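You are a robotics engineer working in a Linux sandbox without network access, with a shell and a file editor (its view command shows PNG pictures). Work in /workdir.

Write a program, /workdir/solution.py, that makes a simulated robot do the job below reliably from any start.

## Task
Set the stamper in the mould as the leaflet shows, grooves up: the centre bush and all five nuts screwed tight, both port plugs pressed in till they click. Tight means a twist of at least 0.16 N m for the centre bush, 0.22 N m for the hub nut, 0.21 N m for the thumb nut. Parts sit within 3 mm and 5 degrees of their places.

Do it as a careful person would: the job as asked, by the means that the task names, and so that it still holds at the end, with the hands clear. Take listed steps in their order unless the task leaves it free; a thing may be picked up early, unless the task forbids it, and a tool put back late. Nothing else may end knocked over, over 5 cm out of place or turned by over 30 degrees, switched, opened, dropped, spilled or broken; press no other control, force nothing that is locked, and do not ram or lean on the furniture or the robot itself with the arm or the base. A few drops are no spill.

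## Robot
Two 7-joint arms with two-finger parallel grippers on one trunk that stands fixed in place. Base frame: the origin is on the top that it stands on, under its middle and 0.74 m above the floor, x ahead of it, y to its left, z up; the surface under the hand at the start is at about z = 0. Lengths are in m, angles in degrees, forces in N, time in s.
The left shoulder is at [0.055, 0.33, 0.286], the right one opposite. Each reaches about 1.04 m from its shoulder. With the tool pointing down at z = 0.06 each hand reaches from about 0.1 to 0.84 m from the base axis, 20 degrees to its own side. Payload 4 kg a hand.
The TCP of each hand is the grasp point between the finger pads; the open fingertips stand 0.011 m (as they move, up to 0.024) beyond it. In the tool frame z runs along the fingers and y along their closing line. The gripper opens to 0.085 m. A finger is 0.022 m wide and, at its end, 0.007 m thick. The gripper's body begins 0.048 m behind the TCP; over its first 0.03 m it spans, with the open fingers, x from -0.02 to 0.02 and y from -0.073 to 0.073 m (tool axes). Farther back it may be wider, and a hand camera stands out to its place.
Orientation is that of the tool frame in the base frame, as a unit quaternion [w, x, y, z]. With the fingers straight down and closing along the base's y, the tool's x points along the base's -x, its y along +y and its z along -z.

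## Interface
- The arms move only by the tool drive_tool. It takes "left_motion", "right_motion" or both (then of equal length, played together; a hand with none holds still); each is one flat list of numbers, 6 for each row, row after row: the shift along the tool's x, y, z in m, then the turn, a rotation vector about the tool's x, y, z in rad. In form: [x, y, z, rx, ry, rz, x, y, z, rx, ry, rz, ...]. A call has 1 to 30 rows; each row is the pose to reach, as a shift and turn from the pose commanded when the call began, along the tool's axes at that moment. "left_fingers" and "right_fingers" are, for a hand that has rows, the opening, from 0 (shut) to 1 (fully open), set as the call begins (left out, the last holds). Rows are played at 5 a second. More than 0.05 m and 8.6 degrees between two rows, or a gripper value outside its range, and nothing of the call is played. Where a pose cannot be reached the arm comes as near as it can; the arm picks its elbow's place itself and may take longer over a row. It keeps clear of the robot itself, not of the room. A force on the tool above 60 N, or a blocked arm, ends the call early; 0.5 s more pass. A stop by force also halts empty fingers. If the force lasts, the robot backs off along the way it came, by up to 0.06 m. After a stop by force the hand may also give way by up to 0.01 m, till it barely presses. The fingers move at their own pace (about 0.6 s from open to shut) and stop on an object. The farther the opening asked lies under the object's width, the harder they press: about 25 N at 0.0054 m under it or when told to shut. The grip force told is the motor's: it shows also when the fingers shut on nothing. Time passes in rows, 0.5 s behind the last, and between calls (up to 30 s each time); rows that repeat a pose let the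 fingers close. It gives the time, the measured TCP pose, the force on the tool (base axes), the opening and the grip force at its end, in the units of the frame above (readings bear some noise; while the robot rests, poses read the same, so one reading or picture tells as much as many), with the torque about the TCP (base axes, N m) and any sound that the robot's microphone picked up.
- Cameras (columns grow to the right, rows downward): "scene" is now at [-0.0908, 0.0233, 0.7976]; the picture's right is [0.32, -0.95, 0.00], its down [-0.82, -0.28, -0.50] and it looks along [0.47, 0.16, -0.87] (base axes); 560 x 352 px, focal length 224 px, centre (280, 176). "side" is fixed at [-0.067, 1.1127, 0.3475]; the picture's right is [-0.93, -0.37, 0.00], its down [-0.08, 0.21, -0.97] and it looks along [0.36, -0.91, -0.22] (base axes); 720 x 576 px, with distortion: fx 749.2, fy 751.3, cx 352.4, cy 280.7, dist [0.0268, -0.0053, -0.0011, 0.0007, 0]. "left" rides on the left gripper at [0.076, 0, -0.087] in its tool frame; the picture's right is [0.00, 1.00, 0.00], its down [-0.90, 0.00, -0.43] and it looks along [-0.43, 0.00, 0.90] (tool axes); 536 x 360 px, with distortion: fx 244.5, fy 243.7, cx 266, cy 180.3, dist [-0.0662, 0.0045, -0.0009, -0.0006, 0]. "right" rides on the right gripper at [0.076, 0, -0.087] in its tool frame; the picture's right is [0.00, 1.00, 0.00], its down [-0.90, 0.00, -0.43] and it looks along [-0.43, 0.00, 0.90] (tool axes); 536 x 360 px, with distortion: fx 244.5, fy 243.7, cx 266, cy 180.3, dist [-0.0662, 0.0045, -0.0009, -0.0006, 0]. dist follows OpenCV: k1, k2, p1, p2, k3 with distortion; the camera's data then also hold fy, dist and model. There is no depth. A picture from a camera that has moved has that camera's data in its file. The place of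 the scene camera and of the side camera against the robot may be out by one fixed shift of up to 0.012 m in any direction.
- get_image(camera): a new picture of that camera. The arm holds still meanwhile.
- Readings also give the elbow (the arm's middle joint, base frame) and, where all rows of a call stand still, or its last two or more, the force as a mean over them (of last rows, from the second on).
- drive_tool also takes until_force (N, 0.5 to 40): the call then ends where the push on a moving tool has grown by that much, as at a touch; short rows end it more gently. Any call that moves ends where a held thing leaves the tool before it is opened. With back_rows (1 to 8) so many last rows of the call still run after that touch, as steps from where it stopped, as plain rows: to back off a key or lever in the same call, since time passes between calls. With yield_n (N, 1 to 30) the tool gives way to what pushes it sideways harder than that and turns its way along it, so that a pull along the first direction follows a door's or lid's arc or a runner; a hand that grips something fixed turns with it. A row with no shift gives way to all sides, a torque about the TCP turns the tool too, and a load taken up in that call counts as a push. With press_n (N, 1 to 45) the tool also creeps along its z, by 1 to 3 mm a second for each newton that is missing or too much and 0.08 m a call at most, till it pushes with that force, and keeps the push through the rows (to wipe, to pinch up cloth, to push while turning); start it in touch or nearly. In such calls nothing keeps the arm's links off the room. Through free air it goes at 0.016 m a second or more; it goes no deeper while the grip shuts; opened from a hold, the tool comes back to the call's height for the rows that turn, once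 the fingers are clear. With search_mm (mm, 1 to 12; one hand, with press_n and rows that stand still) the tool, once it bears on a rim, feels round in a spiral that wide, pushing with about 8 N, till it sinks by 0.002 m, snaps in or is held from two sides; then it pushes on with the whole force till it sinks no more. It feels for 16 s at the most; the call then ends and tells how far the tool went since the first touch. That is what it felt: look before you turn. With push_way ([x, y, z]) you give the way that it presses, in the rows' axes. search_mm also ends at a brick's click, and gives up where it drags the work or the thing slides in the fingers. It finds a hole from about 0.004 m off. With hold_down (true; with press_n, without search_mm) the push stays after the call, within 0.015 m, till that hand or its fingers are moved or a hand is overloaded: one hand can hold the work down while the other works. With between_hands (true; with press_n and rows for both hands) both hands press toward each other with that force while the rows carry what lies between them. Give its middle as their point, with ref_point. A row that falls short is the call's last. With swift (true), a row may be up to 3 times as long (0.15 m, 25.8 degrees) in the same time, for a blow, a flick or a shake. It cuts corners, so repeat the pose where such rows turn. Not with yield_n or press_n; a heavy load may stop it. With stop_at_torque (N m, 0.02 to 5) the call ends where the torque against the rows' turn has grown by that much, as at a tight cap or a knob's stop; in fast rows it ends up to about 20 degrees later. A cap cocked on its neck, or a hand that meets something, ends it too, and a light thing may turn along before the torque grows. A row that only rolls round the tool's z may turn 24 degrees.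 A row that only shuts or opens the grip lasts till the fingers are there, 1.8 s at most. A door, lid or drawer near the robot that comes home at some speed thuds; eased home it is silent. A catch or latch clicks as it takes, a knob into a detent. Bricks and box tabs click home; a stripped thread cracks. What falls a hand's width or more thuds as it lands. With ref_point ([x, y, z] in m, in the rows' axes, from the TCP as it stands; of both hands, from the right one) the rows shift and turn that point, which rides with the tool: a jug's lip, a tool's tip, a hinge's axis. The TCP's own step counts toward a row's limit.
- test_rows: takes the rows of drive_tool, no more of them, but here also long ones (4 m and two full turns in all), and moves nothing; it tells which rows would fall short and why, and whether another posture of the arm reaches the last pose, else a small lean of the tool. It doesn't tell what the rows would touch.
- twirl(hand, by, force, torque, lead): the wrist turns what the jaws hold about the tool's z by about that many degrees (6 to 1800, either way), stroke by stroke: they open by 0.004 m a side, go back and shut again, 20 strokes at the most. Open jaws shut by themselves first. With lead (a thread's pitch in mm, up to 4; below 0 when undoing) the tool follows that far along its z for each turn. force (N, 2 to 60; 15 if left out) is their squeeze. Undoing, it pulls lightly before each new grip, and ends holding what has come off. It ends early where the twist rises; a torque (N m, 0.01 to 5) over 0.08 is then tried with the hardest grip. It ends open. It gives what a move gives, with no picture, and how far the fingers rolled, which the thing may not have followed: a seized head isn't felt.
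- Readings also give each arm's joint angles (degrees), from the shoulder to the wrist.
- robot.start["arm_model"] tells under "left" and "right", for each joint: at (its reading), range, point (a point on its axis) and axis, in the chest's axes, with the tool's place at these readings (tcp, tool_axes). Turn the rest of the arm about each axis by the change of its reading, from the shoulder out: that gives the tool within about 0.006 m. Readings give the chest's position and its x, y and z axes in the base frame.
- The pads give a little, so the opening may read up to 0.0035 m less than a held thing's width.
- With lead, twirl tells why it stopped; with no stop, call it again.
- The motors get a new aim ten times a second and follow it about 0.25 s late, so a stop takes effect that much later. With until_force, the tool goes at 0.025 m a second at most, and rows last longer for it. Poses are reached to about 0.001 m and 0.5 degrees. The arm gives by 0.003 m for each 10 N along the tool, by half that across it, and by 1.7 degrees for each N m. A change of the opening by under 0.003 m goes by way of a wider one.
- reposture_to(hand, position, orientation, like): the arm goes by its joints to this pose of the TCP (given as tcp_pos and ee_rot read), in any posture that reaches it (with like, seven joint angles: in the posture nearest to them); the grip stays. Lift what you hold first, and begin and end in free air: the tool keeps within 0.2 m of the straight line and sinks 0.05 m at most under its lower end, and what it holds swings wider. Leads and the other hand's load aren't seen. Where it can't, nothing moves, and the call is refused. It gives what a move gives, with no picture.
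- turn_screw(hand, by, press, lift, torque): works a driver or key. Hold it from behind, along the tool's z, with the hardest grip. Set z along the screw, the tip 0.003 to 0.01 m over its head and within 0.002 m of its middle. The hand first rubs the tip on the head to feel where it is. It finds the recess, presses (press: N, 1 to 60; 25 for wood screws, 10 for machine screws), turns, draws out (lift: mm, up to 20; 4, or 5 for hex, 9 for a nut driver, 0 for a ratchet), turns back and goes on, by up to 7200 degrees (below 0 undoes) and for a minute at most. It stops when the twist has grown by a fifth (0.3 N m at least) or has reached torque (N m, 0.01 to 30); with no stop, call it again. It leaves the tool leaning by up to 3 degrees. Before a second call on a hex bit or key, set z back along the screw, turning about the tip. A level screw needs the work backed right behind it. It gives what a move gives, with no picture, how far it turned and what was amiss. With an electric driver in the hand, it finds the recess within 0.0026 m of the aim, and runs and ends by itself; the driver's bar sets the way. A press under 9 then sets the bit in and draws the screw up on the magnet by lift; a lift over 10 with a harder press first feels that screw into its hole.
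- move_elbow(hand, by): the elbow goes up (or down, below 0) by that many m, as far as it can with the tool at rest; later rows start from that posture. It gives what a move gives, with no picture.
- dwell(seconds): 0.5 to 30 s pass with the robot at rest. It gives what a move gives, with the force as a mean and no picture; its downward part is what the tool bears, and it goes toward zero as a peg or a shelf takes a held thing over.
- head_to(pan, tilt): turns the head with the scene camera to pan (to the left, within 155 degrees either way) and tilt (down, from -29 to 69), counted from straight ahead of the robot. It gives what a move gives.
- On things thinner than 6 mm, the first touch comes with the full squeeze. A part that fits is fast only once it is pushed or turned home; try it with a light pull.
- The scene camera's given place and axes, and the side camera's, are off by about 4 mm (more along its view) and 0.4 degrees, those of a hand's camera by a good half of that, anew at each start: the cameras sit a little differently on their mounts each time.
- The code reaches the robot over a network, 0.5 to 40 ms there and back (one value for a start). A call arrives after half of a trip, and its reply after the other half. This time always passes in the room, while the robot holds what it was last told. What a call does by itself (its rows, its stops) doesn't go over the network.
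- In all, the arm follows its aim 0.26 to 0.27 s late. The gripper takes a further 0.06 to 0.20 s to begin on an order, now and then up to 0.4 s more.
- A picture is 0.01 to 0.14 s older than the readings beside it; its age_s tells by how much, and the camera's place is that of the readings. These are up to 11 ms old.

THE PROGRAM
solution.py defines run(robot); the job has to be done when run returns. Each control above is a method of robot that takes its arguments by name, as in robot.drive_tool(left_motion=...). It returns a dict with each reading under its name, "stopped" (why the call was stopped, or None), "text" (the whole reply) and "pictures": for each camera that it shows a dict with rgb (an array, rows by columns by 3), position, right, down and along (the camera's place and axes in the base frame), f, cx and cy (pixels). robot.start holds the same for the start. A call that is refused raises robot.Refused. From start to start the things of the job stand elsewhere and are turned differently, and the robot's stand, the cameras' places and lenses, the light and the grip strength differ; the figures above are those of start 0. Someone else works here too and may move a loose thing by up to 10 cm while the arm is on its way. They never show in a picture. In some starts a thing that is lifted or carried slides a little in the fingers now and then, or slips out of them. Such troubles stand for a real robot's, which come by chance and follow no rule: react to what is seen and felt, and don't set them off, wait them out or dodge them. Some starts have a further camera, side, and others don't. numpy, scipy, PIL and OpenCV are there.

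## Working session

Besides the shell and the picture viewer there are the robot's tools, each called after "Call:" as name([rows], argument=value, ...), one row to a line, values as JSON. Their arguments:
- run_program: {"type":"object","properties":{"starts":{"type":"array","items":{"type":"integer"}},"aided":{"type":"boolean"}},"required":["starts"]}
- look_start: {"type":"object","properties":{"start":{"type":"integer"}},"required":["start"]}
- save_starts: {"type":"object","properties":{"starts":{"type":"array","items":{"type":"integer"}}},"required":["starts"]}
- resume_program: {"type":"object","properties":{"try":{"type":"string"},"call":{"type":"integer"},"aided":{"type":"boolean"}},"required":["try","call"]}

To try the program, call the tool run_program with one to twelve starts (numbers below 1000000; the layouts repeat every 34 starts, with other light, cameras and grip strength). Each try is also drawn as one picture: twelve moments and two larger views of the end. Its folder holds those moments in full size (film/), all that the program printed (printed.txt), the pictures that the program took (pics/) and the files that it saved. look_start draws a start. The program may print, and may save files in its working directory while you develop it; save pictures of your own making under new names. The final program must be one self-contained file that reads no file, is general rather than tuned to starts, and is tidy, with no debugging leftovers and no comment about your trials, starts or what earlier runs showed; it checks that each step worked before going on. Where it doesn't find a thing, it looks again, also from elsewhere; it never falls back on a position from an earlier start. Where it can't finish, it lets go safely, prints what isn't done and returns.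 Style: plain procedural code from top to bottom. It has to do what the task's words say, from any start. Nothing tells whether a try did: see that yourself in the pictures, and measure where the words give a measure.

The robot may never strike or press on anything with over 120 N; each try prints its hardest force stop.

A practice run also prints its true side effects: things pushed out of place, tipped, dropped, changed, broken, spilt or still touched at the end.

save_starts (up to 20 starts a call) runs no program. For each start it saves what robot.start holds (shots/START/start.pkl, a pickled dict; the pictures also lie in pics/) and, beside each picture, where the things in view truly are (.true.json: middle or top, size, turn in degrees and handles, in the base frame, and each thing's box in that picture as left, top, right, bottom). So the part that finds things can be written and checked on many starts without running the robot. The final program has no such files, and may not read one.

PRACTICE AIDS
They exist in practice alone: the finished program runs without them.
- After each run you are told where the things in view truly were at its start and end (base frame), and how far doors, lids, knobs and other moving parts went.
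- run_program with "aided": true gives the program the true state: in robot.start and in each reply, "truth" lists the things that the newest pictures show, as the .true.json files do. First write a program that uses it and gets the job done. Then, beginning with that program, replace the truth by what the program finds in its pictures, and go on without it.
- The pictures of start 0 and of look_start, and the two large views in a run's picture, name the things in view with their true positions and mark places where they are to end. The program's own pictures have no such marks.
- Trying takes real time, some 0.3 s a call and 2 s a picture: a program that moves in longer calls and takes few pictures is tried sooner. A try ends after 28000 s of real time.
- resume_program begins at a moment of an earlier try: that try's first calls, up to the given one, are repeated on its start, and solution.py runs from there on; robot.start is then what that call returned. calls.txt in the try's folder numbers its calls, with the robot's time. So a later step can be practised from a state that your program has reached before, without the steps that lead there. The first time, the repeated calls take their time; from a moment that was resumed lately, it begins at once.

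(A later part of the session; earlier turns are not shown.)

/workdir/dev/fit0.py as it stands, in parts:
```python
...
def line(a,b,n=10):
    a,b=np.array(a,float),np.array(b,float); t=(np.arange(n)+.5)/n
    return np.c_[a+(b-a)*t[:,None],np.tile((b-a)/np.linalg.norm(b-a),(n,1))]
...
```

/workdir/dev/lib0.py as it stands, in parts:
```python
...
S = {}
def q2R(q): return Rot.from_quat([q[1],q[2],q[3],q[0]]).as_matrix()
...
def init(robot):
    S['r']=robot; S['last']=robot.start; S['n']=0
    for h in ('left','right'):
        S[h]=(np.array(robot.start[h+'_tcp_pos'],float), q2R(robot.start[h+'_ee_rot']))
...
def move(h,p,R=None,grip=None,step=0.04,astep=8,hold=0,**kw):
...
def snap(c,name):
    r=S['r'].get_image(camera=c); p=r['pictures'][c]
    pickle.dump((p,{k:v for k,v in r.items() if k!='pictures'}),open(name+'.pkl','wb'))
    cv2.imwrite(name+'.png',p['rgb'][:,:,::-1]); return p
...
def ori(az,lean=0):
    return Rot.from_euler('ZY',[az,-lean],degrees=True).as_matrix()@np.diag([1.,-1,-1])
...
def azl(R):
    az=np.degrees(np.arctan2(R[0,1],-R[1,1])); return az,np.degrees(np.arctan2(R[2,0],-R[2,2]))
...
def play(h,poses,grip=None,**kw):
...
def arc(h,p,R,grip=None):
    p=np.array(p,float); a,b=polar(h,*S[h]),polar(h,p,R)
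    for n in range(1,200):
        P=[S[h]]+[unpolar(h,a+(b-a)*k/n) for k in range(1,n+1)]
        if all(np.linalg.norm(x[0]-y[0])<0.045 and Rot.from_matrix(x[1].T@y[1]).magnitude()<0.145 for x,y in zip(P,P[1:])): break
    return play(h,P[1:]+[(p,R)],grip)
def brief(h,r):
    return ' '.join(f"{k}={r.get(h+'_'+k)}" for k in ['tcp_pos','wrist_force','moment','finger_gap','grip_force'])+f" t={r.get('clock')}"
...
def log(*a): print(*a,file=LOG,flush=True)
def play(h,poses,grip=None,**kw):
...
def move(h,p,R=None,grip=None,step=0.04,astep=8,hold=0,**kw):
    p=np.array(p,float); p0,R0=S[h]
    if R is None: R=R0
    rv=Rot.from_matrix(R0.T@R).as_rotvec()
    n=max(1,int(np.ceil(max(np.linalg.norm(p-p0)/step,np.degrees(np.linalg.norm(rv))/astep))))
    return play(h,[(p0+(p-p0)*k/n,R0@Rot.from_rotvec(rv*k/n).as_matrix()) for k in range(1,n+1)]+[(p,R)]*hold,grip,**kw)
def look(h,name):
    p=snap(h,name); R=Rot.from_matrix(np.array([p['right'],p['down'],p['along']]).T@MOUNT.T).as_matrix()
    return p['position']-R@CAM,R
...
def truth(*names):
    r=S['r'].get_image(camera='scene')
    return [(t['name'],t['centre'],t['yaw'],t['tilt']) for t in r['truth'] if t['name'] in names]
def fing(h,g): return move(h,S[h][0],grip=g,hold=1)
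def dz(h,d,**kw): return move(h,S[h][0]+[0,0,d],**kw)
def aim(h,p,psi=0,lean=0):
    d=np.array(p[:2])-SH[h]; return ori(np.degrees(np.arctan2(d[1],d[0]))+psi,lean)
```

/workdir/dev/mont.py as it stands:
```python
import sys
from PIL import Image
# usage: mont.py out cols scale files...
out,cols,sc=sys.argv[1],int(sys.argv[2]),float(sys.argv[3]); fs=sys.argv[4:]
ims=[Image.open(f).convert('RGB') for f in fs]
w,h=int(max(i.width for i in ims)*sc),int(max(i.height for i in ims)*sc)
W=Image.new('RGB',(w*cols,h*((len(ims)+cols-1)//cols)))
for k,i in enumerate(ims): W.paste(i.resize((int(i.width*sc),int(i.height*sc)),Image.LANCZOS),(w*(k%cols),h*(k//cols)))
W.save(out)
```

```bash
cd /workdir; d=$(ls -d runs/* | tail -1); cat $d/log.txt
```

```text
(0, 0, 0) [ 1.4 -0.7  1.9] [-0.01  0.15  0.02] [0.1 0.9 0.4] [65.9, 31.9, 24.2, 96.0, -15.3, 55.5, 14.1]
(0, 0, 0) [ 1.3 -0.7  1.7] [-0.02  0.16  0.03] [0.1 1.  0.3] [65.9, 31.9, 24.2, 96.0, -15.3, 55.4, 14.1]
(0, 0, -3) [ 0.7 -0.9  1. ] [-0.04  0.19  0.02] [ 0.1  0.7 -0.1] [65.8, 32.2, 24.0, 96.4, -15.5, 54.8, 14.2]
(0, 0, -6) [ 1.  -1.   0.1] [-0.03  0.2   0.04] [-0.2  0.8  0.3] [65.7, 32.5, 23.9, 96.7, -15.6, 54.3, 14.3]
(0, 0, -12) [ 0.7 -0.7  1.2] [-0.01  0.17  0.03] [ 0.1  0.7 -0.1] [65.5, 32.9, 23.6, 97.1, -15.8, 53.4, 14.5]
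(0, 0, -20) [ 0.7 -1.2  0.9] [-0.01  0.18  0.03] [-0.1  0.9  0.1] [65.3, 33.6, 23.3, 97.7, -16.2, 52.2, 14.8]
(1, 0, -20) [ 0.7 -1.1  0.7] [-0.02  0.18  0.04] [0.1 0.9 0.2] [65.2, 33.6, 23.3, 97.5, -16.2, 52.3, 14.8]
(2, 0, -20) [ 0.8 -1.1  0.8] [-0.03  0.19  0.04] [-0.   0.7 -0.1] [65.0, 33.7, 23.2, 97.4, -16.2, 52.3, 14.9]
(3, 0, -20) [ 0.7 -1.2  0.8] [-0.03  0.18  0.02] [0.1 0.9 0. ] [64.9, 33.8, 23.2, 97.3, -16.2, 52.4, 15.0]
(5, 0, -20) [-0.1 -0.9  0.3] [-0.02  0.17  0.03] [-0.2  0.7  0.3] [64.8, 33.9, 23.2, 97.1, -16.2, 52.4, 15.1]
(10, 0, -20) [ 0.5 -1.5  0.3] [-0.02  0.2   0.01] [-0.1  0.9  0.4] [64.1, 34.2, 23.1, 96.4, -16.2, 52.8, 15.6]
(9, 0, -20) [ 0.2 -1.8 -0. ] [-0.03  0.16  0.04] [-0.1  1.2  0.2] [64.2, 34.1, 23.1, 96.7, -16.2, 52.6, 15.5]
(8, 0, -20) [ 0.1 -0.8  0.3] [-0.02  0.16  0.04] [ 0.   1.  -0.1] [64.4, 34.2, 23.1, 96.7, -16.2, 52.6, 15.3]
(5, 0, -20) [-0.4 -0.7 -0.1] [-0.    0.17  0.04] [-0.1  0.8  0.1] [64.7, 33.9, 23.1, 97.2, -16.1, 52.3, 15.0]
(0, 0, -20) [-0.9 -0.3 -1. ] [-0.01  0.15  0.03] [-0.2  0.8 -0. ] [65.3, 33.6, 23.0, 97.9, -16.1, 51.8, 14.5]
(0, 1, -20) [-0.7 -0.5 -0.9] [-0.01  0.16  0.02] [-0.2  0.9  0. ] [65.4, 33.7, 23.0, 97.7, -16.1, 51.9, 14.4]
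(0, 2, -20) [-0.7 -1.4 -0.9] [-0.01  0.16  0.02] [-0.2  0.8  0.1] [65.4, 33.7, 23.0, 97.7, -16.1, 51.9, 14.4]
(0, 5, -20) [-0.8 -0.8 -0.9] [-0.04  0.19  0.03] [-0.1  0.7  0.3] [65.5, 34.0, 22.9, 97.1, -16.1, 52.2, 14.0]
(0, 10, -20) [-0.7  1.2 -1. ] [-0.05  0.18  0.05] [-0.1  0.9  0.3] [65.8, 34.6, 22.8, 96.0, -16.1, 52.8, 13.4]
(0, 9, -20) [ 0.2 -0.1  0.1] [-0.02  0.19  0.03] [-0.   0.9  0.1] [65.6, 34.4, 22.8, 96.2, -16.1, 52.8, 13.6]
(0, 8, -20) [-0.7 -0.2 -0.9] [-0.01  0.16  0.03] [-0.2  1.1  0.1] [65.6, 34.3, 22.8, 96.5, -16.1, 52.5, 13.7]
(0, 5, -20) [-0.8 -0.1  0.4] [-0.    0.18  0.01] [ 0.3  1.  -0.2] [65.5, 34.0, 22.8, 96.9, -16.0, 52.4, 13.9]
(0, 0, -20) [-0.7 -0.3  0.2] [0.   0.17 0.03] [ 0.1  1.1 -0.1] [65.1, 33.5, 22.8, 97.7, -15.9, 52.0, 14.3]
(0, 0, -18) [-0.5 -1.3  0.1] [-0.01  0.18  0.04] [0.  1.2 0.2] [65.1, 33.3, 22.8, 97.7, -15.7, 52.2, 14.3]
(0, 0, -15) [ 0.7 -1.   0.3] [-0.02  0.16  0.04] [-0.2  0.9  0.1] [65.1, 33.1, 22.9, 97.4, -15.6, 52.7, 14.2]
(0, 0, 0) [ 0.1 -1.8 -0.6] [0.01 0.18 0.02] [-0.2  0.8  0.1] [65.3, 31.8, 23.2, 96.6, -14.8, 54.8, 13.6]
(0, 0, 30) [-1.4 -1.  -0. ] [0.03 0.13 0.05] [-0.1  0.8  0.3] [67.0, 29.5, 25.3, 94.2, -14.3, 59.5, 13.0]
(0, 0, 0) [-2.5 -0.9 -1.4] [-0.03  0.21  0.01] [-0.1  0.5  0.1] [66.2, 31.9, 24.1, 96.8, -15.4, 54.7, 13.8]
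(0, 0, -20) [-2.6 -2.  -2.1] [-0.05  0.21  0.01] [-0.2  1.  -0.1] [65.5, 33.6, 23.2, 98.4, -16.2, 51.5, 14.6]
```

```bash
cd /workdir; cat dev/lib0.py > solution.py; cat >> solution.py <<'E'
def run(robot):
    init(robot); M=np.array([0.3594,0.0297,0.18]); h='right'
    R=aim(h,M); arc(h,M,R)
    def series(name,offs,**kw):
        E=[]
        for s in offs:
            p=M+np.array(s)/1000; r=move(h,p,R,**kw); E.append((r[h+'_tcp_pos']-p)*1000)
        log(name,r['clock'])
        for e in np.array(E).T: log('  ',' '.join(f'{x:.1f}' for x in e))
    series('still',[(0,0,0)]*10,hold=3)
    series('0.1',[(0.1*k,0,0) for k in range(16)])
    series('0.3z',[(0,0,-0.3*k) for k in range(16)])
    series('1',[(k%2,0,0) for k in range(16)])
    series('3',[(0,0,3*(k%2)) for k in range(16)])
    series('20',[(0,0,20*(k%2)) for k in range(16)])
    series('20 hold5',[(0,0,20*(k%2)) for k in range(16)],hold=5)
    series('20 slow',[(0,0,20*(k%2)) for k in range(16)],step=0.002)
    series('20 uf',[(0,0,20*(k%2)) for k in range(16)],until_force=5)
    series('20 vslow',[(0,0,20*(k%2)) for k in range(10)],step=0.0007)
E
```

```text
(no output)
```

Call:
run_program(starts=[1], aided=true)

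```text
start 1: the program ran to its end; ended at 228 s after 149 calls; force stops 0; side effects: none; picture: runs/009_start1/film.png
truly, at the start (base frame, m): guide pillar middle [0.259, 0.482, 0.053], turned 81.0 degrees; guide pillar middle [0.249, 0.423, 0.053], turned 81.0 degrees; nickel stamper middle [0.421, 0.343, 0.051], turned 87.0 degrees; centre pin middle [0.239, 0.364, 0.042], turned 81.0 degrees; clamp ring middle [0.433, -0.243, 0.031], turned -90.0 degrees; spacer sleeve middle [0.201, 0.441, 0.042], turned 81.0 degrees; spacer sleeve middle [0.193, 0.391, 0.042], turned 81.0 degrees; spacer sleeve middle [0.185, 0.342, 0.042], turned 81.0 degrees; spacer sleeve middle [0.177, 0.293, 0.042], turned 81.0 degrees; centre bush middle [0.236, 0.283, 0.053], turned -11.0 degrees; hub nut middle [0.233, -0.234, 0.033], turned 85.0 degrees; thumb nut middle [0.186, -0.18, 0.034], turned 85.0 degrees; thumb nut middle [0.181, -0.23, 0.034], turned 85.0 degrees; thumb nut middle [0.177, -0.279, 0.034], turned 85.0 degrees; thumb nut middle [0.173, -0.329, 0.034], turned 85.0 degrees; red port plug middle [0.414, -0.421, 0.017], turned -57.0 degrees
truly, at the end (base frame, m): guide pillar middle [0.259, 0.482, 0.053], turned 81.0 degrees; guide pillar middle [0.249, 0.423, 0.053], turned 81.0 degrees; nickel stamper middle [0.421, 0.343, 0.051], turned 87.0 degrees; centre pin middle [0.239, 0.364, 0.042], turned 81.0 degrees; clamp ring middle [0.433, -0.243, 0.031], turned -90.0 degrees; spacer sleeve middle [0.201, 0.441, 0.042], turned 81.0 degrees; spacer sleeve middle [0.193, 0.391, 0.042], turned 81.0 degrees; spacer sleeve middle [0.185, 0.342, 0.042], turned 81.0 degrees; spacer sleeve middle [0.177, 0.293, 0.042], turned 81.0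 degrees; centre bush middle [0.236, 0.283, 0.053], turned -11.0 degrees; hub nut middle [0.233, -0.234, 0.033], turned 85.0 degrees; thumb nut middle [0.186, -0.18, 0.034], turned 85.0 degrees; thumb nut middle [0.181, -0.23, 0.034], turned 85.0 degrees; thumb nut middle [0.177, -0.279, 0.034], turned 85.0 degrees; thumb nut middle [0.173, -0.329, 0.034], turned 85.0 degrees; red port plug middle [0.414, -0.421, 0.017], turned -57.0 degrees
```

```bash
cd /workdir; d=$(ls -d runs/* | tail -1); cat $d/log.txt
```

```text
still 17.2
   1.0 1.0 1.0 1.0 1.0 1.0 1.0 1.0 1.0 1.0
   -0.2 -0.2 -0.2 -0.2 -0.2 -0.2 -0.2 -0.2 -0.2 -0.2
   1.1 1.1 1.1 1.1 1.1 1.1 1.1 1.1 1.1 1.1
0.1 28.8
   1.0 0.9 0.8 0.6 0.6 -0.6 -0.7 -0.7 0.0 -0.1 -0.2 -0.3 -0.4 -0.5 0.5 1.3
   -0.2 -0.2 -0.2 -0.1 -0.1 0.9 0.8 -0.2 0.9 0.9 1.0 1.0 1.0 1.0 -0.3 -0.2
   1.1 1.1 1.1 -0.4 -0.2 -0.1 -0.2 -0.1 0.0 -0.1 0.0 0.0 0.0 0.0 -0.3 0.0
0.3z 40.5
   0.7 -0.3 -0.3 -0.3 -0.3 -0.4 -0.3 -0.3 -0.3 0.7 -0.6 0.2 0.2 0.0 0.0 0.0
   0.0 -0.1 -0.1 -0.1 -0.1 0.9 0.8 -0.1 -0.1 -0.1 0.1 0.6 0.6 -0.4 -0.3 -0.3
   -0.2 0.1 -0.6 -0.3 0.1 -0.8 -0.3 0.1 0.5 -0.5 -0.2 -0.1 0.6 0.0 0.3 0.6
1 52.2
   1.3 1.1 1.3 0.4 0.1 0.1 1.1 1.1 0.5 0.5 0.6 0.6 0.6 0.8 0.6 0.8
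   0.6 -0.2 0.7 0.6 0.9 0.8 0.8 1.7 1.6 1.5 1.6 0.8 0.8 1.4 1.3 1.1
   0.5 0.4 0.6 0.5 0.4 0.4 0.4 0.1 1.3 0.1 -0.1 0.4 0.4 0.3 0.3 -0.7
3 63.8
   0.6 0.7 0.4 0.6 -0.7 -0.9 -0.6 -0.7 -0.6 0.7 -0.4 -0.3 -0.2 -0.3 -1.4 0.4
   1.2 0.9 1.0 1.2 0.2 0.7 -0.6 -0.7 -0.3 -0.4 -0.2 -0.2 0.2 0.0 1.2 1.0
   -0.7 -0.4 -0.4 -0.3 0.1 0.0 -0.4 -0.7 -0.9 -0.7 -1.4 -0.5 -0.2 -0.9 -0.5 -0.3
20 75.4
   0.4 0.9 -0.6 -0.9 -0.4 -0.6 -1.7 -0.8 1.1 0.7 1.0 0.7 -0.2 -0.3 -0.9 0.6
   0.9 1.4 2.8 2.4 2.3 2.1 1.3 0.6 -0.7 0.2 -0.1 0.4 -0.6 -0.1 0.3 -1.9
   0.5 0.7 -0.5 1.7 2.8 1.4 0.7 0.8 0.7 0.9 0.8 -1.0 -0.4 1.2 0.6 1.3
20 hold5 103.0
   -0.8 -0.2 -0.3 0.0 0.1 -0.8 0.9 0.9 1.8 1.2 3.0 2.2 2.1 2.8 2.2 1.4
   -0.9 -0.2 0.0 -0.9 -2.6 0.3 0.5 -1.1 0.2 -0.3 -0.1 -0.8 0.8 0.3 2.5 2.3
   -0.5 -0.5 1.8 0.0 0.7 -1.1 -0.7 -1.1 -0.8 -0.1 0.3 -0.1 0.8 -0.3 0.2 -0.2
20 slow 143.4
   1.0 1.1 0.2 0.7 0.7 0.9 0.9 1.0 0.8 1.0 0.0 -0.8 0.1 0.2 -0.4 1.4
   0.2 0.1 0.7 0.6 -0.1 0.0 0.8 -0.1 0.9 0.4 0.4 0.3 1.2 0.8 1.4 1.0
   0.1 1.0 0.7 0.2 0.8 -0.3 -0.8 0.8 0.7 1.1 -0.5 0.3 0.1 0.3 -0.7 0.5
20 uf 164.7
   0.9 1.8 1.0 0.7 1.1 1.4 2.6 1.6 -0.3 0.3 -0.3 1.5 0.4 -0.4 0.2 -1.7
   0.4 0.2 -0.6 0.4 1.0 0.3 -0.1 -1.0 -1.0 -1.4 -0.4 0.3 0.2 -0.3 -0.2 0.2
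   1.1 1.8 0.9 0.0 0.0 -1.5 -0.8 0.1 -0.1 0.7 0.9 -0.4 -0.1 0.9 1.1 1.4
20 vslow 227.9
   -0.2 0.5 0.4 1.1 0.3 0.6 0.8 0.8 0.6 0.7
   0.1 1.2 -0.2 0.3 0.5 0.6 0.9 0.9 -0.2 0.3
   -0.3 -0.3 0.2 -0.5 0.4 0.4 0.4 0.2 0.8 0.2
```

```bash
cd /workdir
cat >> dev/lib0.py <<'E'
def resync(h,r):
    R=q2R(r[h+'_ee_rot']); f=R.T@np.array(r[h+'_wrist_force']); f*=np.linalg.norm(f)>3
    if Rot.from_matrix(R.T@S[h][1]).magnitude()<0.012: R=S[h][1]
    p=np.array(r[h+'_tcp_pos'])-R@(f*[.00015,.00015,.0003])
    if r['stopped'] and "row's line" in r['stopped']: p[:2]=S[h][0][:2]
    S[h]=(p,R)
def other(r): return {k:v for k,v in r.items() if not k.startswith(('left_','right_','left joints','right joints','chest','head','truth','text','pictures','clock'))}
def twirl(h,name,**kw):
    t=time.time(); r=S['r'].twirl(hand=h,**kw); log('twirl',kw,round(time.time()-t),brief(h,r),r[h+'_joint angles'][6],other(r),truth(name)); resync(h,r); return r
def fetch(h,name,p,z,R,op,g=0):
    p=np.array([p[0],p[1],0]); arc(h,p+[0,0,0.16],R,grip=op); move(h,p+[0,0,z+0.03]); look(h,name[:8]+'0'); move(h,p+[0,0,z],step=0.003,hold=1)
    r=fing(h,g); log('grip',brief(h,r),truth(name)); dz(h,0.03,step=0.005); r=move(h,p+[0,0,0.19]); log('lift',brief(h,r),truth(name))
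def bring(h,name,p,z,R,d):
    p=np.array([p[0],p[1],0]); arc(h,p+[0,0,0.19],R); move(h,p+[0,0,z+0.015]); r=move(h,p+[0,0,z],step=0.002,hold=1); look(h,name[:8]+'1'); log('over',brief(h,r),truth(name))
    r=dz(h,-d,step=0.002,until_force=5); log('down',brief(h,r),truth(name)); look(h,name[:8]+'2'); return r
M=np.array([0.3594,0.0297,0])
E
cat dev/lib0.py > solution.py; cat >> solution.py <<'E'
def run(robot):
    init(robot); h='right'; S[h]=look(h,'x')
    arc('left',[0.35,0.66,0.3],ori(100))
    n='centre bush'; p=[0.236,0.283]
    fetch(h,n,p,0.080,aim(h,p,-60),0.05); bring(h,n,M,0.118,aim(h,M),0.045)
    r=fing(h,0.035); log('open',brief(h,r),truth(n))
    for k in range(5):
        r=twirl(h,n,by=360,force=15,torque=0.25,lead=1.5)
        if r['stopped']: break
    r=twirl(h,n,by=60,force=40,torque=0.3,lead=1.5)
    dz(h,0.03); look(h,'done0'); dz(h,0.05)
    n='nickel stamper'; p=[0.421,0.343]
    arc(h,[0.35,-0.5,0.3],ori(0))
    h='left'; S[h]=S[h]
    fetch(h,n,p,0.07,aim(h,p),0.06); bring(h,n,M,0.118,aim(h,M),0.045)
    snap('side','s0')
E
```

```text
(no output)
```

Call:
run_program(starts=[1], aided=true)

```text
start 1: the program ran to its end; ended at 154 s after 51 calls; force stops 0; side effects: md stamper is still touched; picture: runs/010_start1/film.png
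truly, at the start (base frame, m): guide pillar middle [0.259, 0.482, 0.053], turned 81.0 degrees; guide pillar middle [0.249, 0.423, 0.053], turned 81.0 degrees; nickel stamper middle [0.421, 0.343, 0.051], turned 87.0 degrees; centre pin middle [0.239, 0.364, 0.042], turned 81.0 degrees; clamp ring middle [0.433, -0.243, 0.031], turned -90.0 degrees; spacer sleeve middle [0.201, 0.441, 0.042], turned 81.0 degrees; spacer sleeve middle [0.193, 0.391, 0.042], turned 81.0 degrees; spacer sleeve middle [0.185, 0.342, 0.042], turned 81.0 degrees; spacer sleeve middle [0.177, 0.293, 0.042], turned 81.0 degrees; centre bush middle [0.236, 0.283, 0.053], turned -11.0 degrees; hub nut middle [0.233, -0.234, 0.033], turned 85.0 degrees; thumb nut middle [0.186, -0.18, 0.034], turned 85.0 degrees; thumb nut middle [0.181, -0.23, 0.034], turned 85.0 degrees; thumb nut middle [0.177, -0.279, 0.034], turned 85.0 degrees; thumb nut middle [0.173, -0.329, 0.034], turned 85.0 degrees; red port plug middle [0.414, -0.421, 0.017], turned -57.0 degrees
truly, at the end (base frame, m): guide pillar middle [0.259, 0.482, 0.053], turned 81.0 degrees; guide pillar middle [0.249, 0.423, 0.053], turned 81.0 degrees; nickel stamper middle [0.36, 0.03, 0.087], turned 39.0 degrees; centre pin middle [0.239, 0.364, 0.042], turned 81.0 degrees; clamp ring middle [0.433, -0.243, 0.031], turned -90.0 degrees; spacer sleeve middle [0.201, 0.441, 0.042], turned 81.0 degrees; spacer sleeve middle [0.193, 0.391, 0.042], turned 81.0 degrees; spacer sleeve middle [0.185, 0.342, 0.042], turned 81.0 degrees; spacer sleeve middle [0.177, 0.293, 0.042], turned 81.0 degrees; centre bush middle [0.359, 0.03, 0.055], turned 27.0 degrees; hub nut middle [0.233, -0.234, 0.033], turned 85.0 degrees; thumb nut middle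 [0.186, -0.18, 0.034], turned 85.0 degrees; thumb nut middle [0.181, -0.23, 0.034], turned 85.0 degrees; thumb nut middle [0.177, -0.279, 0.034], turned 85.0 degrees; thumb nut middle [0.173, -0.329, 0.034], turned 85.0 degrees; red port plug middle [0.414, -0.421, 0.017], turned -57.0 degrees
```

```bash
cd /workdir; d=$(ls -d runs/* | tail -1); cat $d/log.txt; python3 dev/mont.py /tmp/m.png 3 1 $d/centre*2.png $d/done0.png $d/nick*.png
```

```text
grip tcp_pos=[0.2347, 0.2826, 0.0796] wrist_force=[0.7, -0.7, 0.7] moment=[0.01, 0.03, 0.02] finger_gap=0.021 grip_force=34.5 t=12.5 [('centre bush', [0.236, 0.283, 0.053], -9.0, 0)]
lift tcp_pos=[0.2344, 0.2822, 0.1909] wrist_force=[-0.4, 0.1, -3.7] moment=[0.01, 0.02, -0.02] finger_gap=0.021 grip_force=35.0 t=15.2 [('centre bush', [0.236, 0.283, 0.164], -9.0, 0)]
over tcp_pos=[0.3589, 0.0303, 0.118] wrist_force=[0.6, 0.3, -2.1] moment=[-0.02, -0.01, -0.03] finger_gap=0.021 grip_force=34.8 t=20.6 [('centre bush', [0.36, 0.032, 0.091], 27.0, 0)]
   ! ["stopped in row 19 (right hand): the force on the tool changed by as much as was asked; the commanded pose now lies on the row's line, as far along as the tool got"]
down tcp_pos=[0.3581, 0.0291, 0.0866] wrist_force=[1.0, 0.2, -1.9] moment=[0.0, -0.02, 0.0] finger_gap=0.021 grip_force=35.2 t=24.8 [('centre bush', [0.359, 0.03, 0.06], 27.0, 0)]
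open tcp_pos=[0.3581, 0.0295, 0.0868] wrist_force=[0.4, -0.5, 0.4] moment=[0.01, 0.0, 0.0] finger_gap=0.0349 grip_force=0.0 t=26.0 [('centre bush', [0.359, 0.03, 0.06], 27.0, 0)]
twirl {'by': 360, 'force': 15, 'torque': 0.25, 'lead': 1.5} 19 tcp_pos=[0.359, 0.0302, 0.0849] wrist_force=[0.0, -0.4, 0.0] moment=[-0.02, 0.02, 0.0] finger_gap=0.0328 grip_force=0.1 t=48.4 -143.4 {'stopped': None, 'fingers rolled': 360.0, 'strokes': 3} [('centre bush', [0.359, 0.03, 0.058], 27.0, 0)]
twirl {'by': 360, 'force': 15, 'torque': 0.25, 'lead': 1.5} 31 tcp_pos=[0.3592, 0.0302, 0.0838] wrist_force=[0.5, 0.3, 1.0] moment=[-0.01, -0.02, 0.02] finger_gap=0.0328 grip_force=0.0 t=79.4 -148.8 {'stopped': None, 'fingers rolled': 360.0, 'strokes': 3} [('centre bush', [0.359, 0.03, 0.057], 27.0, 0)]
twirl {'by': 360, 'force': 15, 'torque': 0.25, 'lead': 1.5} 44 tcp_pos=[0.3589, 0.0299, 0.0823] wrist_force=[-0.6, -0.6, 0.2] moment=[0.02, 0.01, 0.02] finger_gap=0.0328 grip_force=0.2 t=118.0 -111.3 {'stopped': 'the twist at the wrist rose to the torque asked for', 'fingers rolled': 335.0, 'strokes': 4} [('centre bush', [0.359, 0.03, 0.055], 30.0, 0)]
twirl {'by': 60, 'force': 40, 'torque': 0.3, 'lead': 1.5} 10 tcp_pos=[0.359, 0.03, 0.0823] wrist_force=[-0.5, 0.5, -0.2] moment=[0.02, -0.02, 0.01] finger_gap=0.0328 grip_force=0.0 t=129.9 -114.7 {'stopped': 'the twist at the wrist rose to the torque asked for', 'fingers rolled': 2.0, 'strokes': 2} [('centre bush', [0.359, 0.03, 0.055], 27.0, 0)]
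grip tcp_pos=[0.4209, 0.3442, 0.0696] wrist_force=[0.0, 0.5, 0.4] moment=[-0.05, 0.0, 0.01] finger_gap=0.0359 grip_force=34.6 t=143.4 [('nickel stamper', [0.421, 0.344, 0.051], 86.0, 0)]
lift tcp_pos=[0.4211, 0.3452, 0.1893] wrist_force=[-0.6, 0.3, -1.4] moment=[0.03, -0.02, 0.01] finger_gap=0.0359 grip_force=34.3 t=146.3 [('nickel stamper', [0.421, 0.345, 0.171], 86.0, 0)]
over tcp_pos=[0.3596, 0.0311, 0.1157] wrist_force=[0.5, 0.4, -2.1] moment=[0.02, 0.01, 0.0] finger_gap=0.0359 grip_force=34.5 t=151.9 [('nickel stamper', [0.36, 0.031, 0.097], 39.0, 0)]
   ! ["stopped in row 8 (left hand): the force on the tool changed by as much as was asked; the commanded pose now lies on the row's line, as far along as the tool got"]
down tcp_pos=[0.3602, 0.0295, 0.1061] wrist_force=[-1.2, -0.4, -0.6] moment=[0.0, 0.04, 0.0] finger_gap=0.0359 grip_force=34.8 t=153.9 [('nickel stamper', [0.36, 0.03, 0.087], 39.0, 0)]
```

View /tmp/m.png

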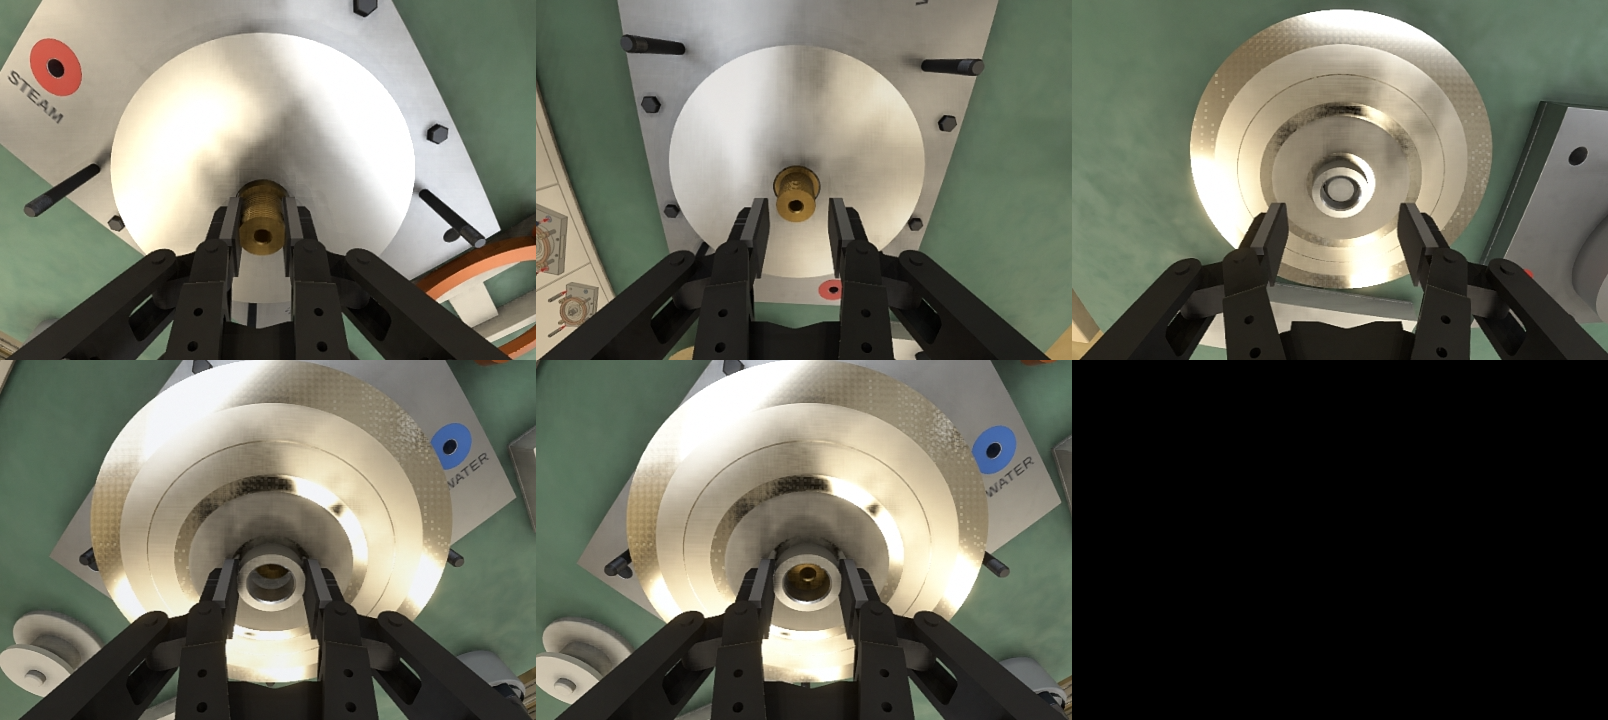

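```bash
cd /workdir
cat >> dev/lib0.py <<'E'
def init(robot):
    S['r']=robot
    for h in ('left','right'): S[h]=look(h,'x'); S[h]=(S[h][0],ori(*np.round(np.array(azl(S[h][1]))/[.01,5])*[.01,5]))
def search(h,name,n=10,mm=3):
    t=time.time(); r=play(h,[S[h]]*2,press_n=n,search_mm=mm); log('search',round(time.time()-t),brief(h,r),truth(name)); return r
def leave(h,name,op):
    r=fing(h,op); dz(h,0.03,step=0.005); look(h,name[:8]+'3'); r=move(h,[*S[h][0][:2],0.19]); log('left',brief(h,r),truth(name))
def truth(*names):
    r=S['r'].get_image(camera='scene')
    T=[t for t in r['truth'] if t['name'] in names]
    return [(t['centre'],t['yaw'],t['tilt']) for t in T if len(T)==1 or np.hypot(*(np.array(t['centre'][:2])-S[S['h']][0][:2]))<0.03]
E
cat dev/lib0.py > solution.py; cat >> solution.py <<'E'
def run(robot):
    init(robot); h=S['h']='left'
    n='nickel stamper'; search(h,n); leave(h,n,0.05)
    n='hub nut'; p=[0.233,-0.234]; arc('right',[0.2,-0.66,0.3],ori(-70))
    fetch(h,n,p,0.051,aim(h,p,60),0.06); bring(h,n,M,0.115,aim(h,M),0.04); search(h,n); fing(h,0.05)
    for k in range(5):
        r=twirl(h,n,by=400,force=15,torque=0.35,lead=1.5)
        if r['stopped']: break
    leave(h,n,0.055)
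    n='centre pin'; p=[0.239,0.364]
    fetch(h,n,p,0.085,aim(h,p,40,-25),0.03); bring(h,n,M,0.168,aim(h,M,0,-25),0.07)
E
```

```text
(no output)
```

Call:
resume_program(try="010_start1", call=51, aided=true)

```text
start 1: the program ran to its end; ended at 325 s after 59 calls; force stops 0; side effects: md pin is still touched; picture: runs/011_start1/film.png
truly, at the start (base frame, m): guide pillar middle [0.259, 0.482, 0.053], turned 81.0 degrees; guide pillar middle [0.249, 0.423, 0.053], turned 81.0 degrees; nickel stamper middle [0.421, 0.343, 0.051], turned 87.0 degrees; centre pin middle [0.239, 0.364, 0.042], turned 81.0 degrees; clamp ring middle [0.433, -0.243, 0.031], turned -90.0 degrees; spacer sleeve middle [0.201, 0.441, 0.042], turned 81.0 degrees; spacer sleeve middle [0.193, 0.391, 0.042], turned 81.0 degrees; spacer sleeve middle [0.185, 0.342, 0.042], turned 81.0 degrees; spacer sleeve middle [0.177, 0.293, 0.042], turned 81.0 degrees; centre bush middle [0.236, 0.283, 0.053], turned -11.0 degrees; hub nut middle [0.233, -0.234, 0.033], turned 85.0 degrees; thumb nut middle [0.186, -0.18, 0.034], turned 85.0 degrees; thumb nut middle [0.181, -0.23, 0.034], turned 85.0 degrees; thumb nut middle [0.177, -0.279, 0.034], turned 85.0 degrees; thumb nut middle [0.173, -0.329, 0.034], turned 85.0 degrees; red port plug middle [0.414, -0.421, 0.017], turned -57.0 degrees
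truly, at the end (base frame, m): guide pillar middle [0.259, 0.482, 0.053], turned 81.0 degrees; guide pillar middle [0.249, 0.423, 0.053], turned 81.0 degrees; nickel stamper middle [0.359, 0.03, 0.065], turned 39.0 degrees; centre pin middle [0.359, 0.03, 0.066], turned -15.0 degrees; clamp ring middle [0.433, -0.243, 0.031], turned -90.0 degrees; spacer sleeve middle [0.201, 0.441, 0.042], turned 81.0 degrees; spacer sleeve middle [0.193, 0.391, 0.042], turned 81.0 degrees; spacer sleeve middle [0.185, 0.342, 0.042], turned 81.0 degrees; spacer sleeve middle [0.177, 0.293, 0.042], turned 81.0 degrees; centre bush middle [0.359, 0.03, 0.055], turned 27.0 degrees; hub nut middle [0.359, 0.03, 0.078], turned 28.0 degrees; thumb nut middle [0.186, -0.18, 0.034], turned 85.0 degrees; thumb nut middle [0.181, -0.23, 0.034], turned 85.0 degrees; thumb nut middle [0.177, -0.279, 0.034], turned 85.0 degrees; thumb nut middle [0.173, -0.329, 0.034], turned 85.0 degrees; red port plug middle [0.414, -0.421, 0.017], turned -57.0 degrees
```

```bash
cd /workdir; d=$(ls -d runs/* | tail -1); cat $d/log.txt | sed 's/the force on the tool changed.*//; s/wrist_force/F/; s/tcp_pos=//; s/finger_gap/gap/; s/grip_force=[0-9.]*//'; python3 dev/mont.py /tmp/m.png 3 1 $d/nick*3.png $d/hub*[13].png $d/centre*.png
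```

```text
   ! ['the left tool went since the first touch: [-0.0009, -0.0001, -0.0224]', 'stopped in row 2 (left hand): it sank and bears again, or is held from two sides; the commanded pose is now the measured one']
search 9 [0.3594, 0.0294, 0.0834] F=[-0.3, 0.4, 0.1] moment=[0.07, 0.0, 0.01] gap=0.0355  t=159.6 [([0.359, 0.03, 0.065], 39.0, 0)]
left [0.3573, 0.0296, 0.1903] F=[0.6, -0.4, -0.3] moment=[0.01, -0.02, -0.01] gap=0.0501  t=163.4 [([0.359, 0.03, 0.065], 39.0, 0)]
grip [0.2322, -0.2336, 0.0507] F=[0.6, 1.2, 0.3] moment=[0.01, -0.02, 0.01] gap=0.0395  t=173.4 [([0.233, -0.234, 0.033], 85.0, 0)]
lift [0.2335, -0.2335, 0.1902] F=[0.8, -0.7, -1.0] moment=[0.0, -0.01, 0.0] gap=0.0395  t=176.3 [([0.235, -0.234, 0.173], 85.0, 0)]
over [0.36, 0.0302, 0.1145] F=[0.6, -1.1, 0.3] moment=[0.0, -0.02, 0.03] gap=0.0395  t=181.9 [([0.361, 0.029, 0.097], 53.0, 0)]
   ! ["stopped in row 7 (left hand): 
down [0.3593, 0.0302, 0.1053] F=[-0.3, -0.2, -0.6] moment=[-0.02, 0.0, -0.02] gap=0.0395  t=183.8 [([0.36, 0.029, 0.088], 53.0, 1)]
   ! ['the left tool went since the first touch: [-0.0005, 0.0003, -0.0037]', 'stopped in row 2 (left hand): it sank and bears again, or is held from two sides; the commanded pose is now the measured one']
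search 17 [0.359, 0.0301, 0.1001] F=[-1.6, 0.2, 1.1] moment=[0.01, -0.03, -0.01] gap=0.0387  t=193.7 [([0.359, 0.03, 0.083], 58.0, 0)]
twirl {'by': 400, 'force': 15, 'torque': 0.35, 'lead': 1.5} 41 [0.3592, 0.0295, 0.0982] F=[0.4, 0.3, -0.2] moment=[-0.01, -0.01, 0.0] gap=0.0581  t=228.8 21.7 {'stopped': None, 'fingers rolled': 400.0, 'strokes': 4} [([0.359, 0.03, 0.081], 19.0, 0)]
twirl {'by': 400, 'force': 15, 'torque': 0.35, 'lead': 1.5} 49 [0.3588, 0.0301, 0.0969] F=[0.2, 0.4, -0.3] moment=[-0.02, 0.01, -0.01] gap=0.0581  t=262.6 54.0 {'stopped': None, 'fingers rolled': 400.0, 'strokes': 4} [([0.359, 0.03, 0.079], -22.0, 0)]
twirl {'by': 400, 'force': 15, 'torque': 0.35, 'lead': 1.5} 39 [0.3584, 0.0303, 0.0953] F=[0.0, 1.5, -1.0] moment=[-0.01, 0.04, 0.01] gap=0.0581  t=292.7 110.7 {'stopped': 'the twist at the wrist rose to the torque asked for', 'fingers rolled': 271.0, 'strokes': 4} [([0.359, 0.03, 0.078], 28.0, 0)]
left [0.359, 0.0307, 0.1914] F=[-0.2, 0.9, -0.1] moment=[0.01, 0.0, 0.0] gap=0.0549  t=296.3 [([0.359, 0.03, 0.078], 28.0, 0)]
grip [0.2377, 0.364, 0.0851] F=[-0.4, -0.4, -0.2] moment=[-0.03, -0.04, 0.01] gap=0.0069  t=308.6 [([0.238, 0.364, 0.042], 81.0, 0)]
lift [0.2377, 0.3649, 0.1881] F=[0.1, 0.8, -0.6] moment=[-0.05, 0.01, -0.01] gap=0.0069  t=311.3 [([0.238, 0.366, 0.145], 81.0, 0)]
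over [0.3592, 0.0297, 0.1674] F=[0.1, -0.1, -0.1] moment=[0.02, -0.02, 0.0] gap=0.0069  t=317.6 [([0.36, 0.029, 0.124], -15.0, 0)]
   ! ["stopped in row 30 (left hand): 
down [0.3587, 0.0305, 0.1092] F=[-2.2, 0.9, 0.9] moment=[0.04, 0.03, 0.01] gap=0.0069  t=324.5 [([0.359, 0.03, 0.066], -15.0, 1)]
```

View /tmp/m.png

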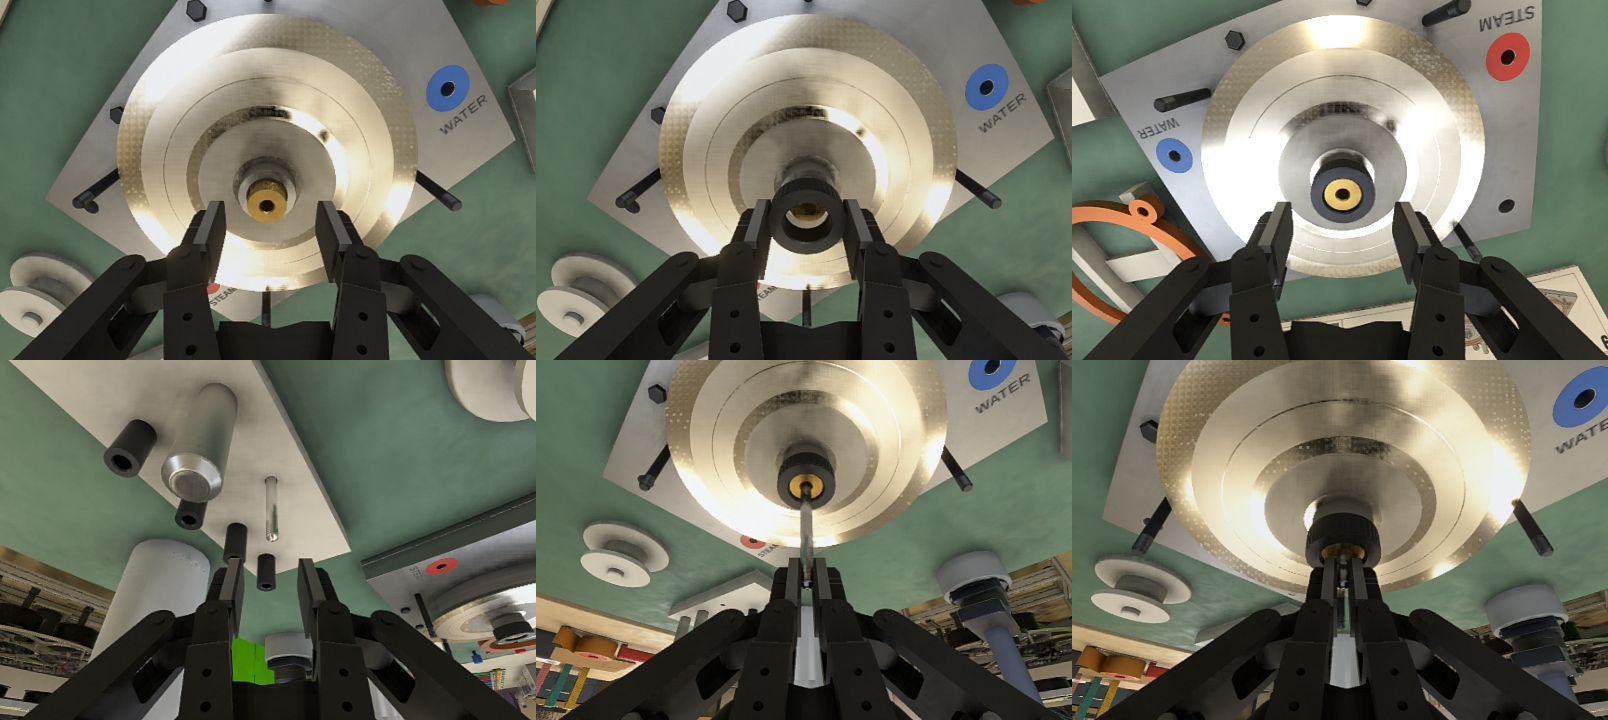

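```bash
cd /workdir
cat > dev/show.sh <<'E'
d=$(ls -d /workdir/runs/* | tail -1); cat $d/log.txt | sed 's/the force on the tool changed.*//; s/wrist_force/F/; s/tcp_pos=//; s/finger_gap/gap/; s/grip_force=[0-9.]*//; s/; the commanded pose is now the measured one//; s/it sank and bears again, or is held from two sides/SANK/; s/moment=/M/; s/tool went since the first touch/went/'; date
E
cat dev/lib0.py > solution.py; cat >> solution.py <<'E'
def run(robot):
    init(robot); h=S['h']='left'
    leave(h,'centre pin',0.03); arc('left',[0.4,0.6,0.3],ori(30))
    h=S['h']='right'; n='spacer sleeve'; s=0.0834
    studs=[M+[a*s,b*s,0] for a,b in[(1,1),(-1,1),(1,-1),(-1,-1)]]
    for p,q,lean in zip([(0.177,0.293),(0.185,0.342),(0.193,0.391),(0.201,0.441)],studs,[0,0,15,25]):
        fetch(h,n,p,0.064,ori(81,lean),0.032); r=bring(h,n,q,0.125,aim(h,q,0,lean),0.0595)
        if S[h][0][2]>0.07: search(h,n)
        leave(h,n,0.024)
E
sed -i 's/aim(h,q,0,lean),0.0595/ori(45 if (q-M)[0]*(q-M)[1]>0 else 135,lean),0.0595/' solution.py
```

```text
(no output)
```

Call:
resume_program(try="011_start1", call=110, aided=true)

```text
start 1: the program ran to its end; ended at 481 s after 106 calls; force stops 0; side effects: none; picture: runs/012_start1/film.png
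truly, at the start (base frame, m): guide pillar middle [0.259, 0.482, 0.053], turned 81.0 degrees; guide pillar middle [0.249, 0.423, 0.053], turned 81.0 degrees; nickel stamper middle [0.421, 0.343, 0.051], turned 87.0 degrees; centre pin middle [0.239, 0.364, 0.042], turned 81.0 degrees; clamp ring middle [0.433, -0.243, 0.031], turned -90.0 degrees; spacer sleeve middle [0.201, 0.441, 0.042], turned 81.0 degrees; spacer sleeve middle [0.193, 0.391, 0.042], turned 81.0 degrees; spacer sleeve middle [0.185, 0.342, 0.042], turned 81.0 degrees; spacer sleeve middle [0.177, 0.293, 0.042], turned 81.0 degrees; centre bush middle [0.236, 0.283, 0.053], turned -11.0 degrees; hub nut middle [0.233, -0.234, 0.033], turned 85.0 degrees; thumb nut middle [0.186, -0.18, 0.034], turned 85.0 degrees; thumb nut middle [0.181, -0.23, 0.034], turned 85.0 degrees; thumb nut middle [0.177, -0.279, 0.034], turned 85.0 degrees; thumb nut middle [0.173, -0.329, 0.034], turned 85.0 degrees; red port plug middle [0.414, -0.421, 0.017], turned -57.0 degrees
truly, at the end (base frame, m): guide pillar middle [0.258, 0.482, 0.053], turned 81.0 degrees; guide pillar middle [0.249, 0.423, 0.053], turned 82.0 degrees; nickel stamper middle [0.359, 0.03, 0.065], turned 39.0 degrees; centre pin middle [0.359, 0.03, 0.066], turned -15.0 degrees; clamp ring middle [0.433, -0.243, 0.031], turned -90.0 degrees; spacer sleeve middle [0.277, -0.052, 0.044], turned 14.0 degrees; spacer sleeve middle [0.441, -0.053, 0.044], turned 135.0 degrees; spacer sleeve middle [0.277, 0.112, 0.044], turned 156.0 degrees; spacer sleeve middle [0.442, 0.112, 0.044], turned 45.0 degrees; centre bush middle [0.359, 0.03, 0.055], turned 27.0 degrees; hub nut middle [0.359, 0.03, 0.078], turned 28.0 degrees; thumb nut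 middle [0.186, -0.18, 0.034], turned 85.0 degrees; thumb nut middle [0.181, -0.23, 0.034], turned 85.0 degrees; thumb nut middle [0.177, -0.279, 0.034], turned 85.0 degrees; thumb nut middle [0.173, -0.329, 0.034], turned 85.0 degrees; red port plug middle [0.414, -0.421, 0.017], turned -57.0 degrees
```

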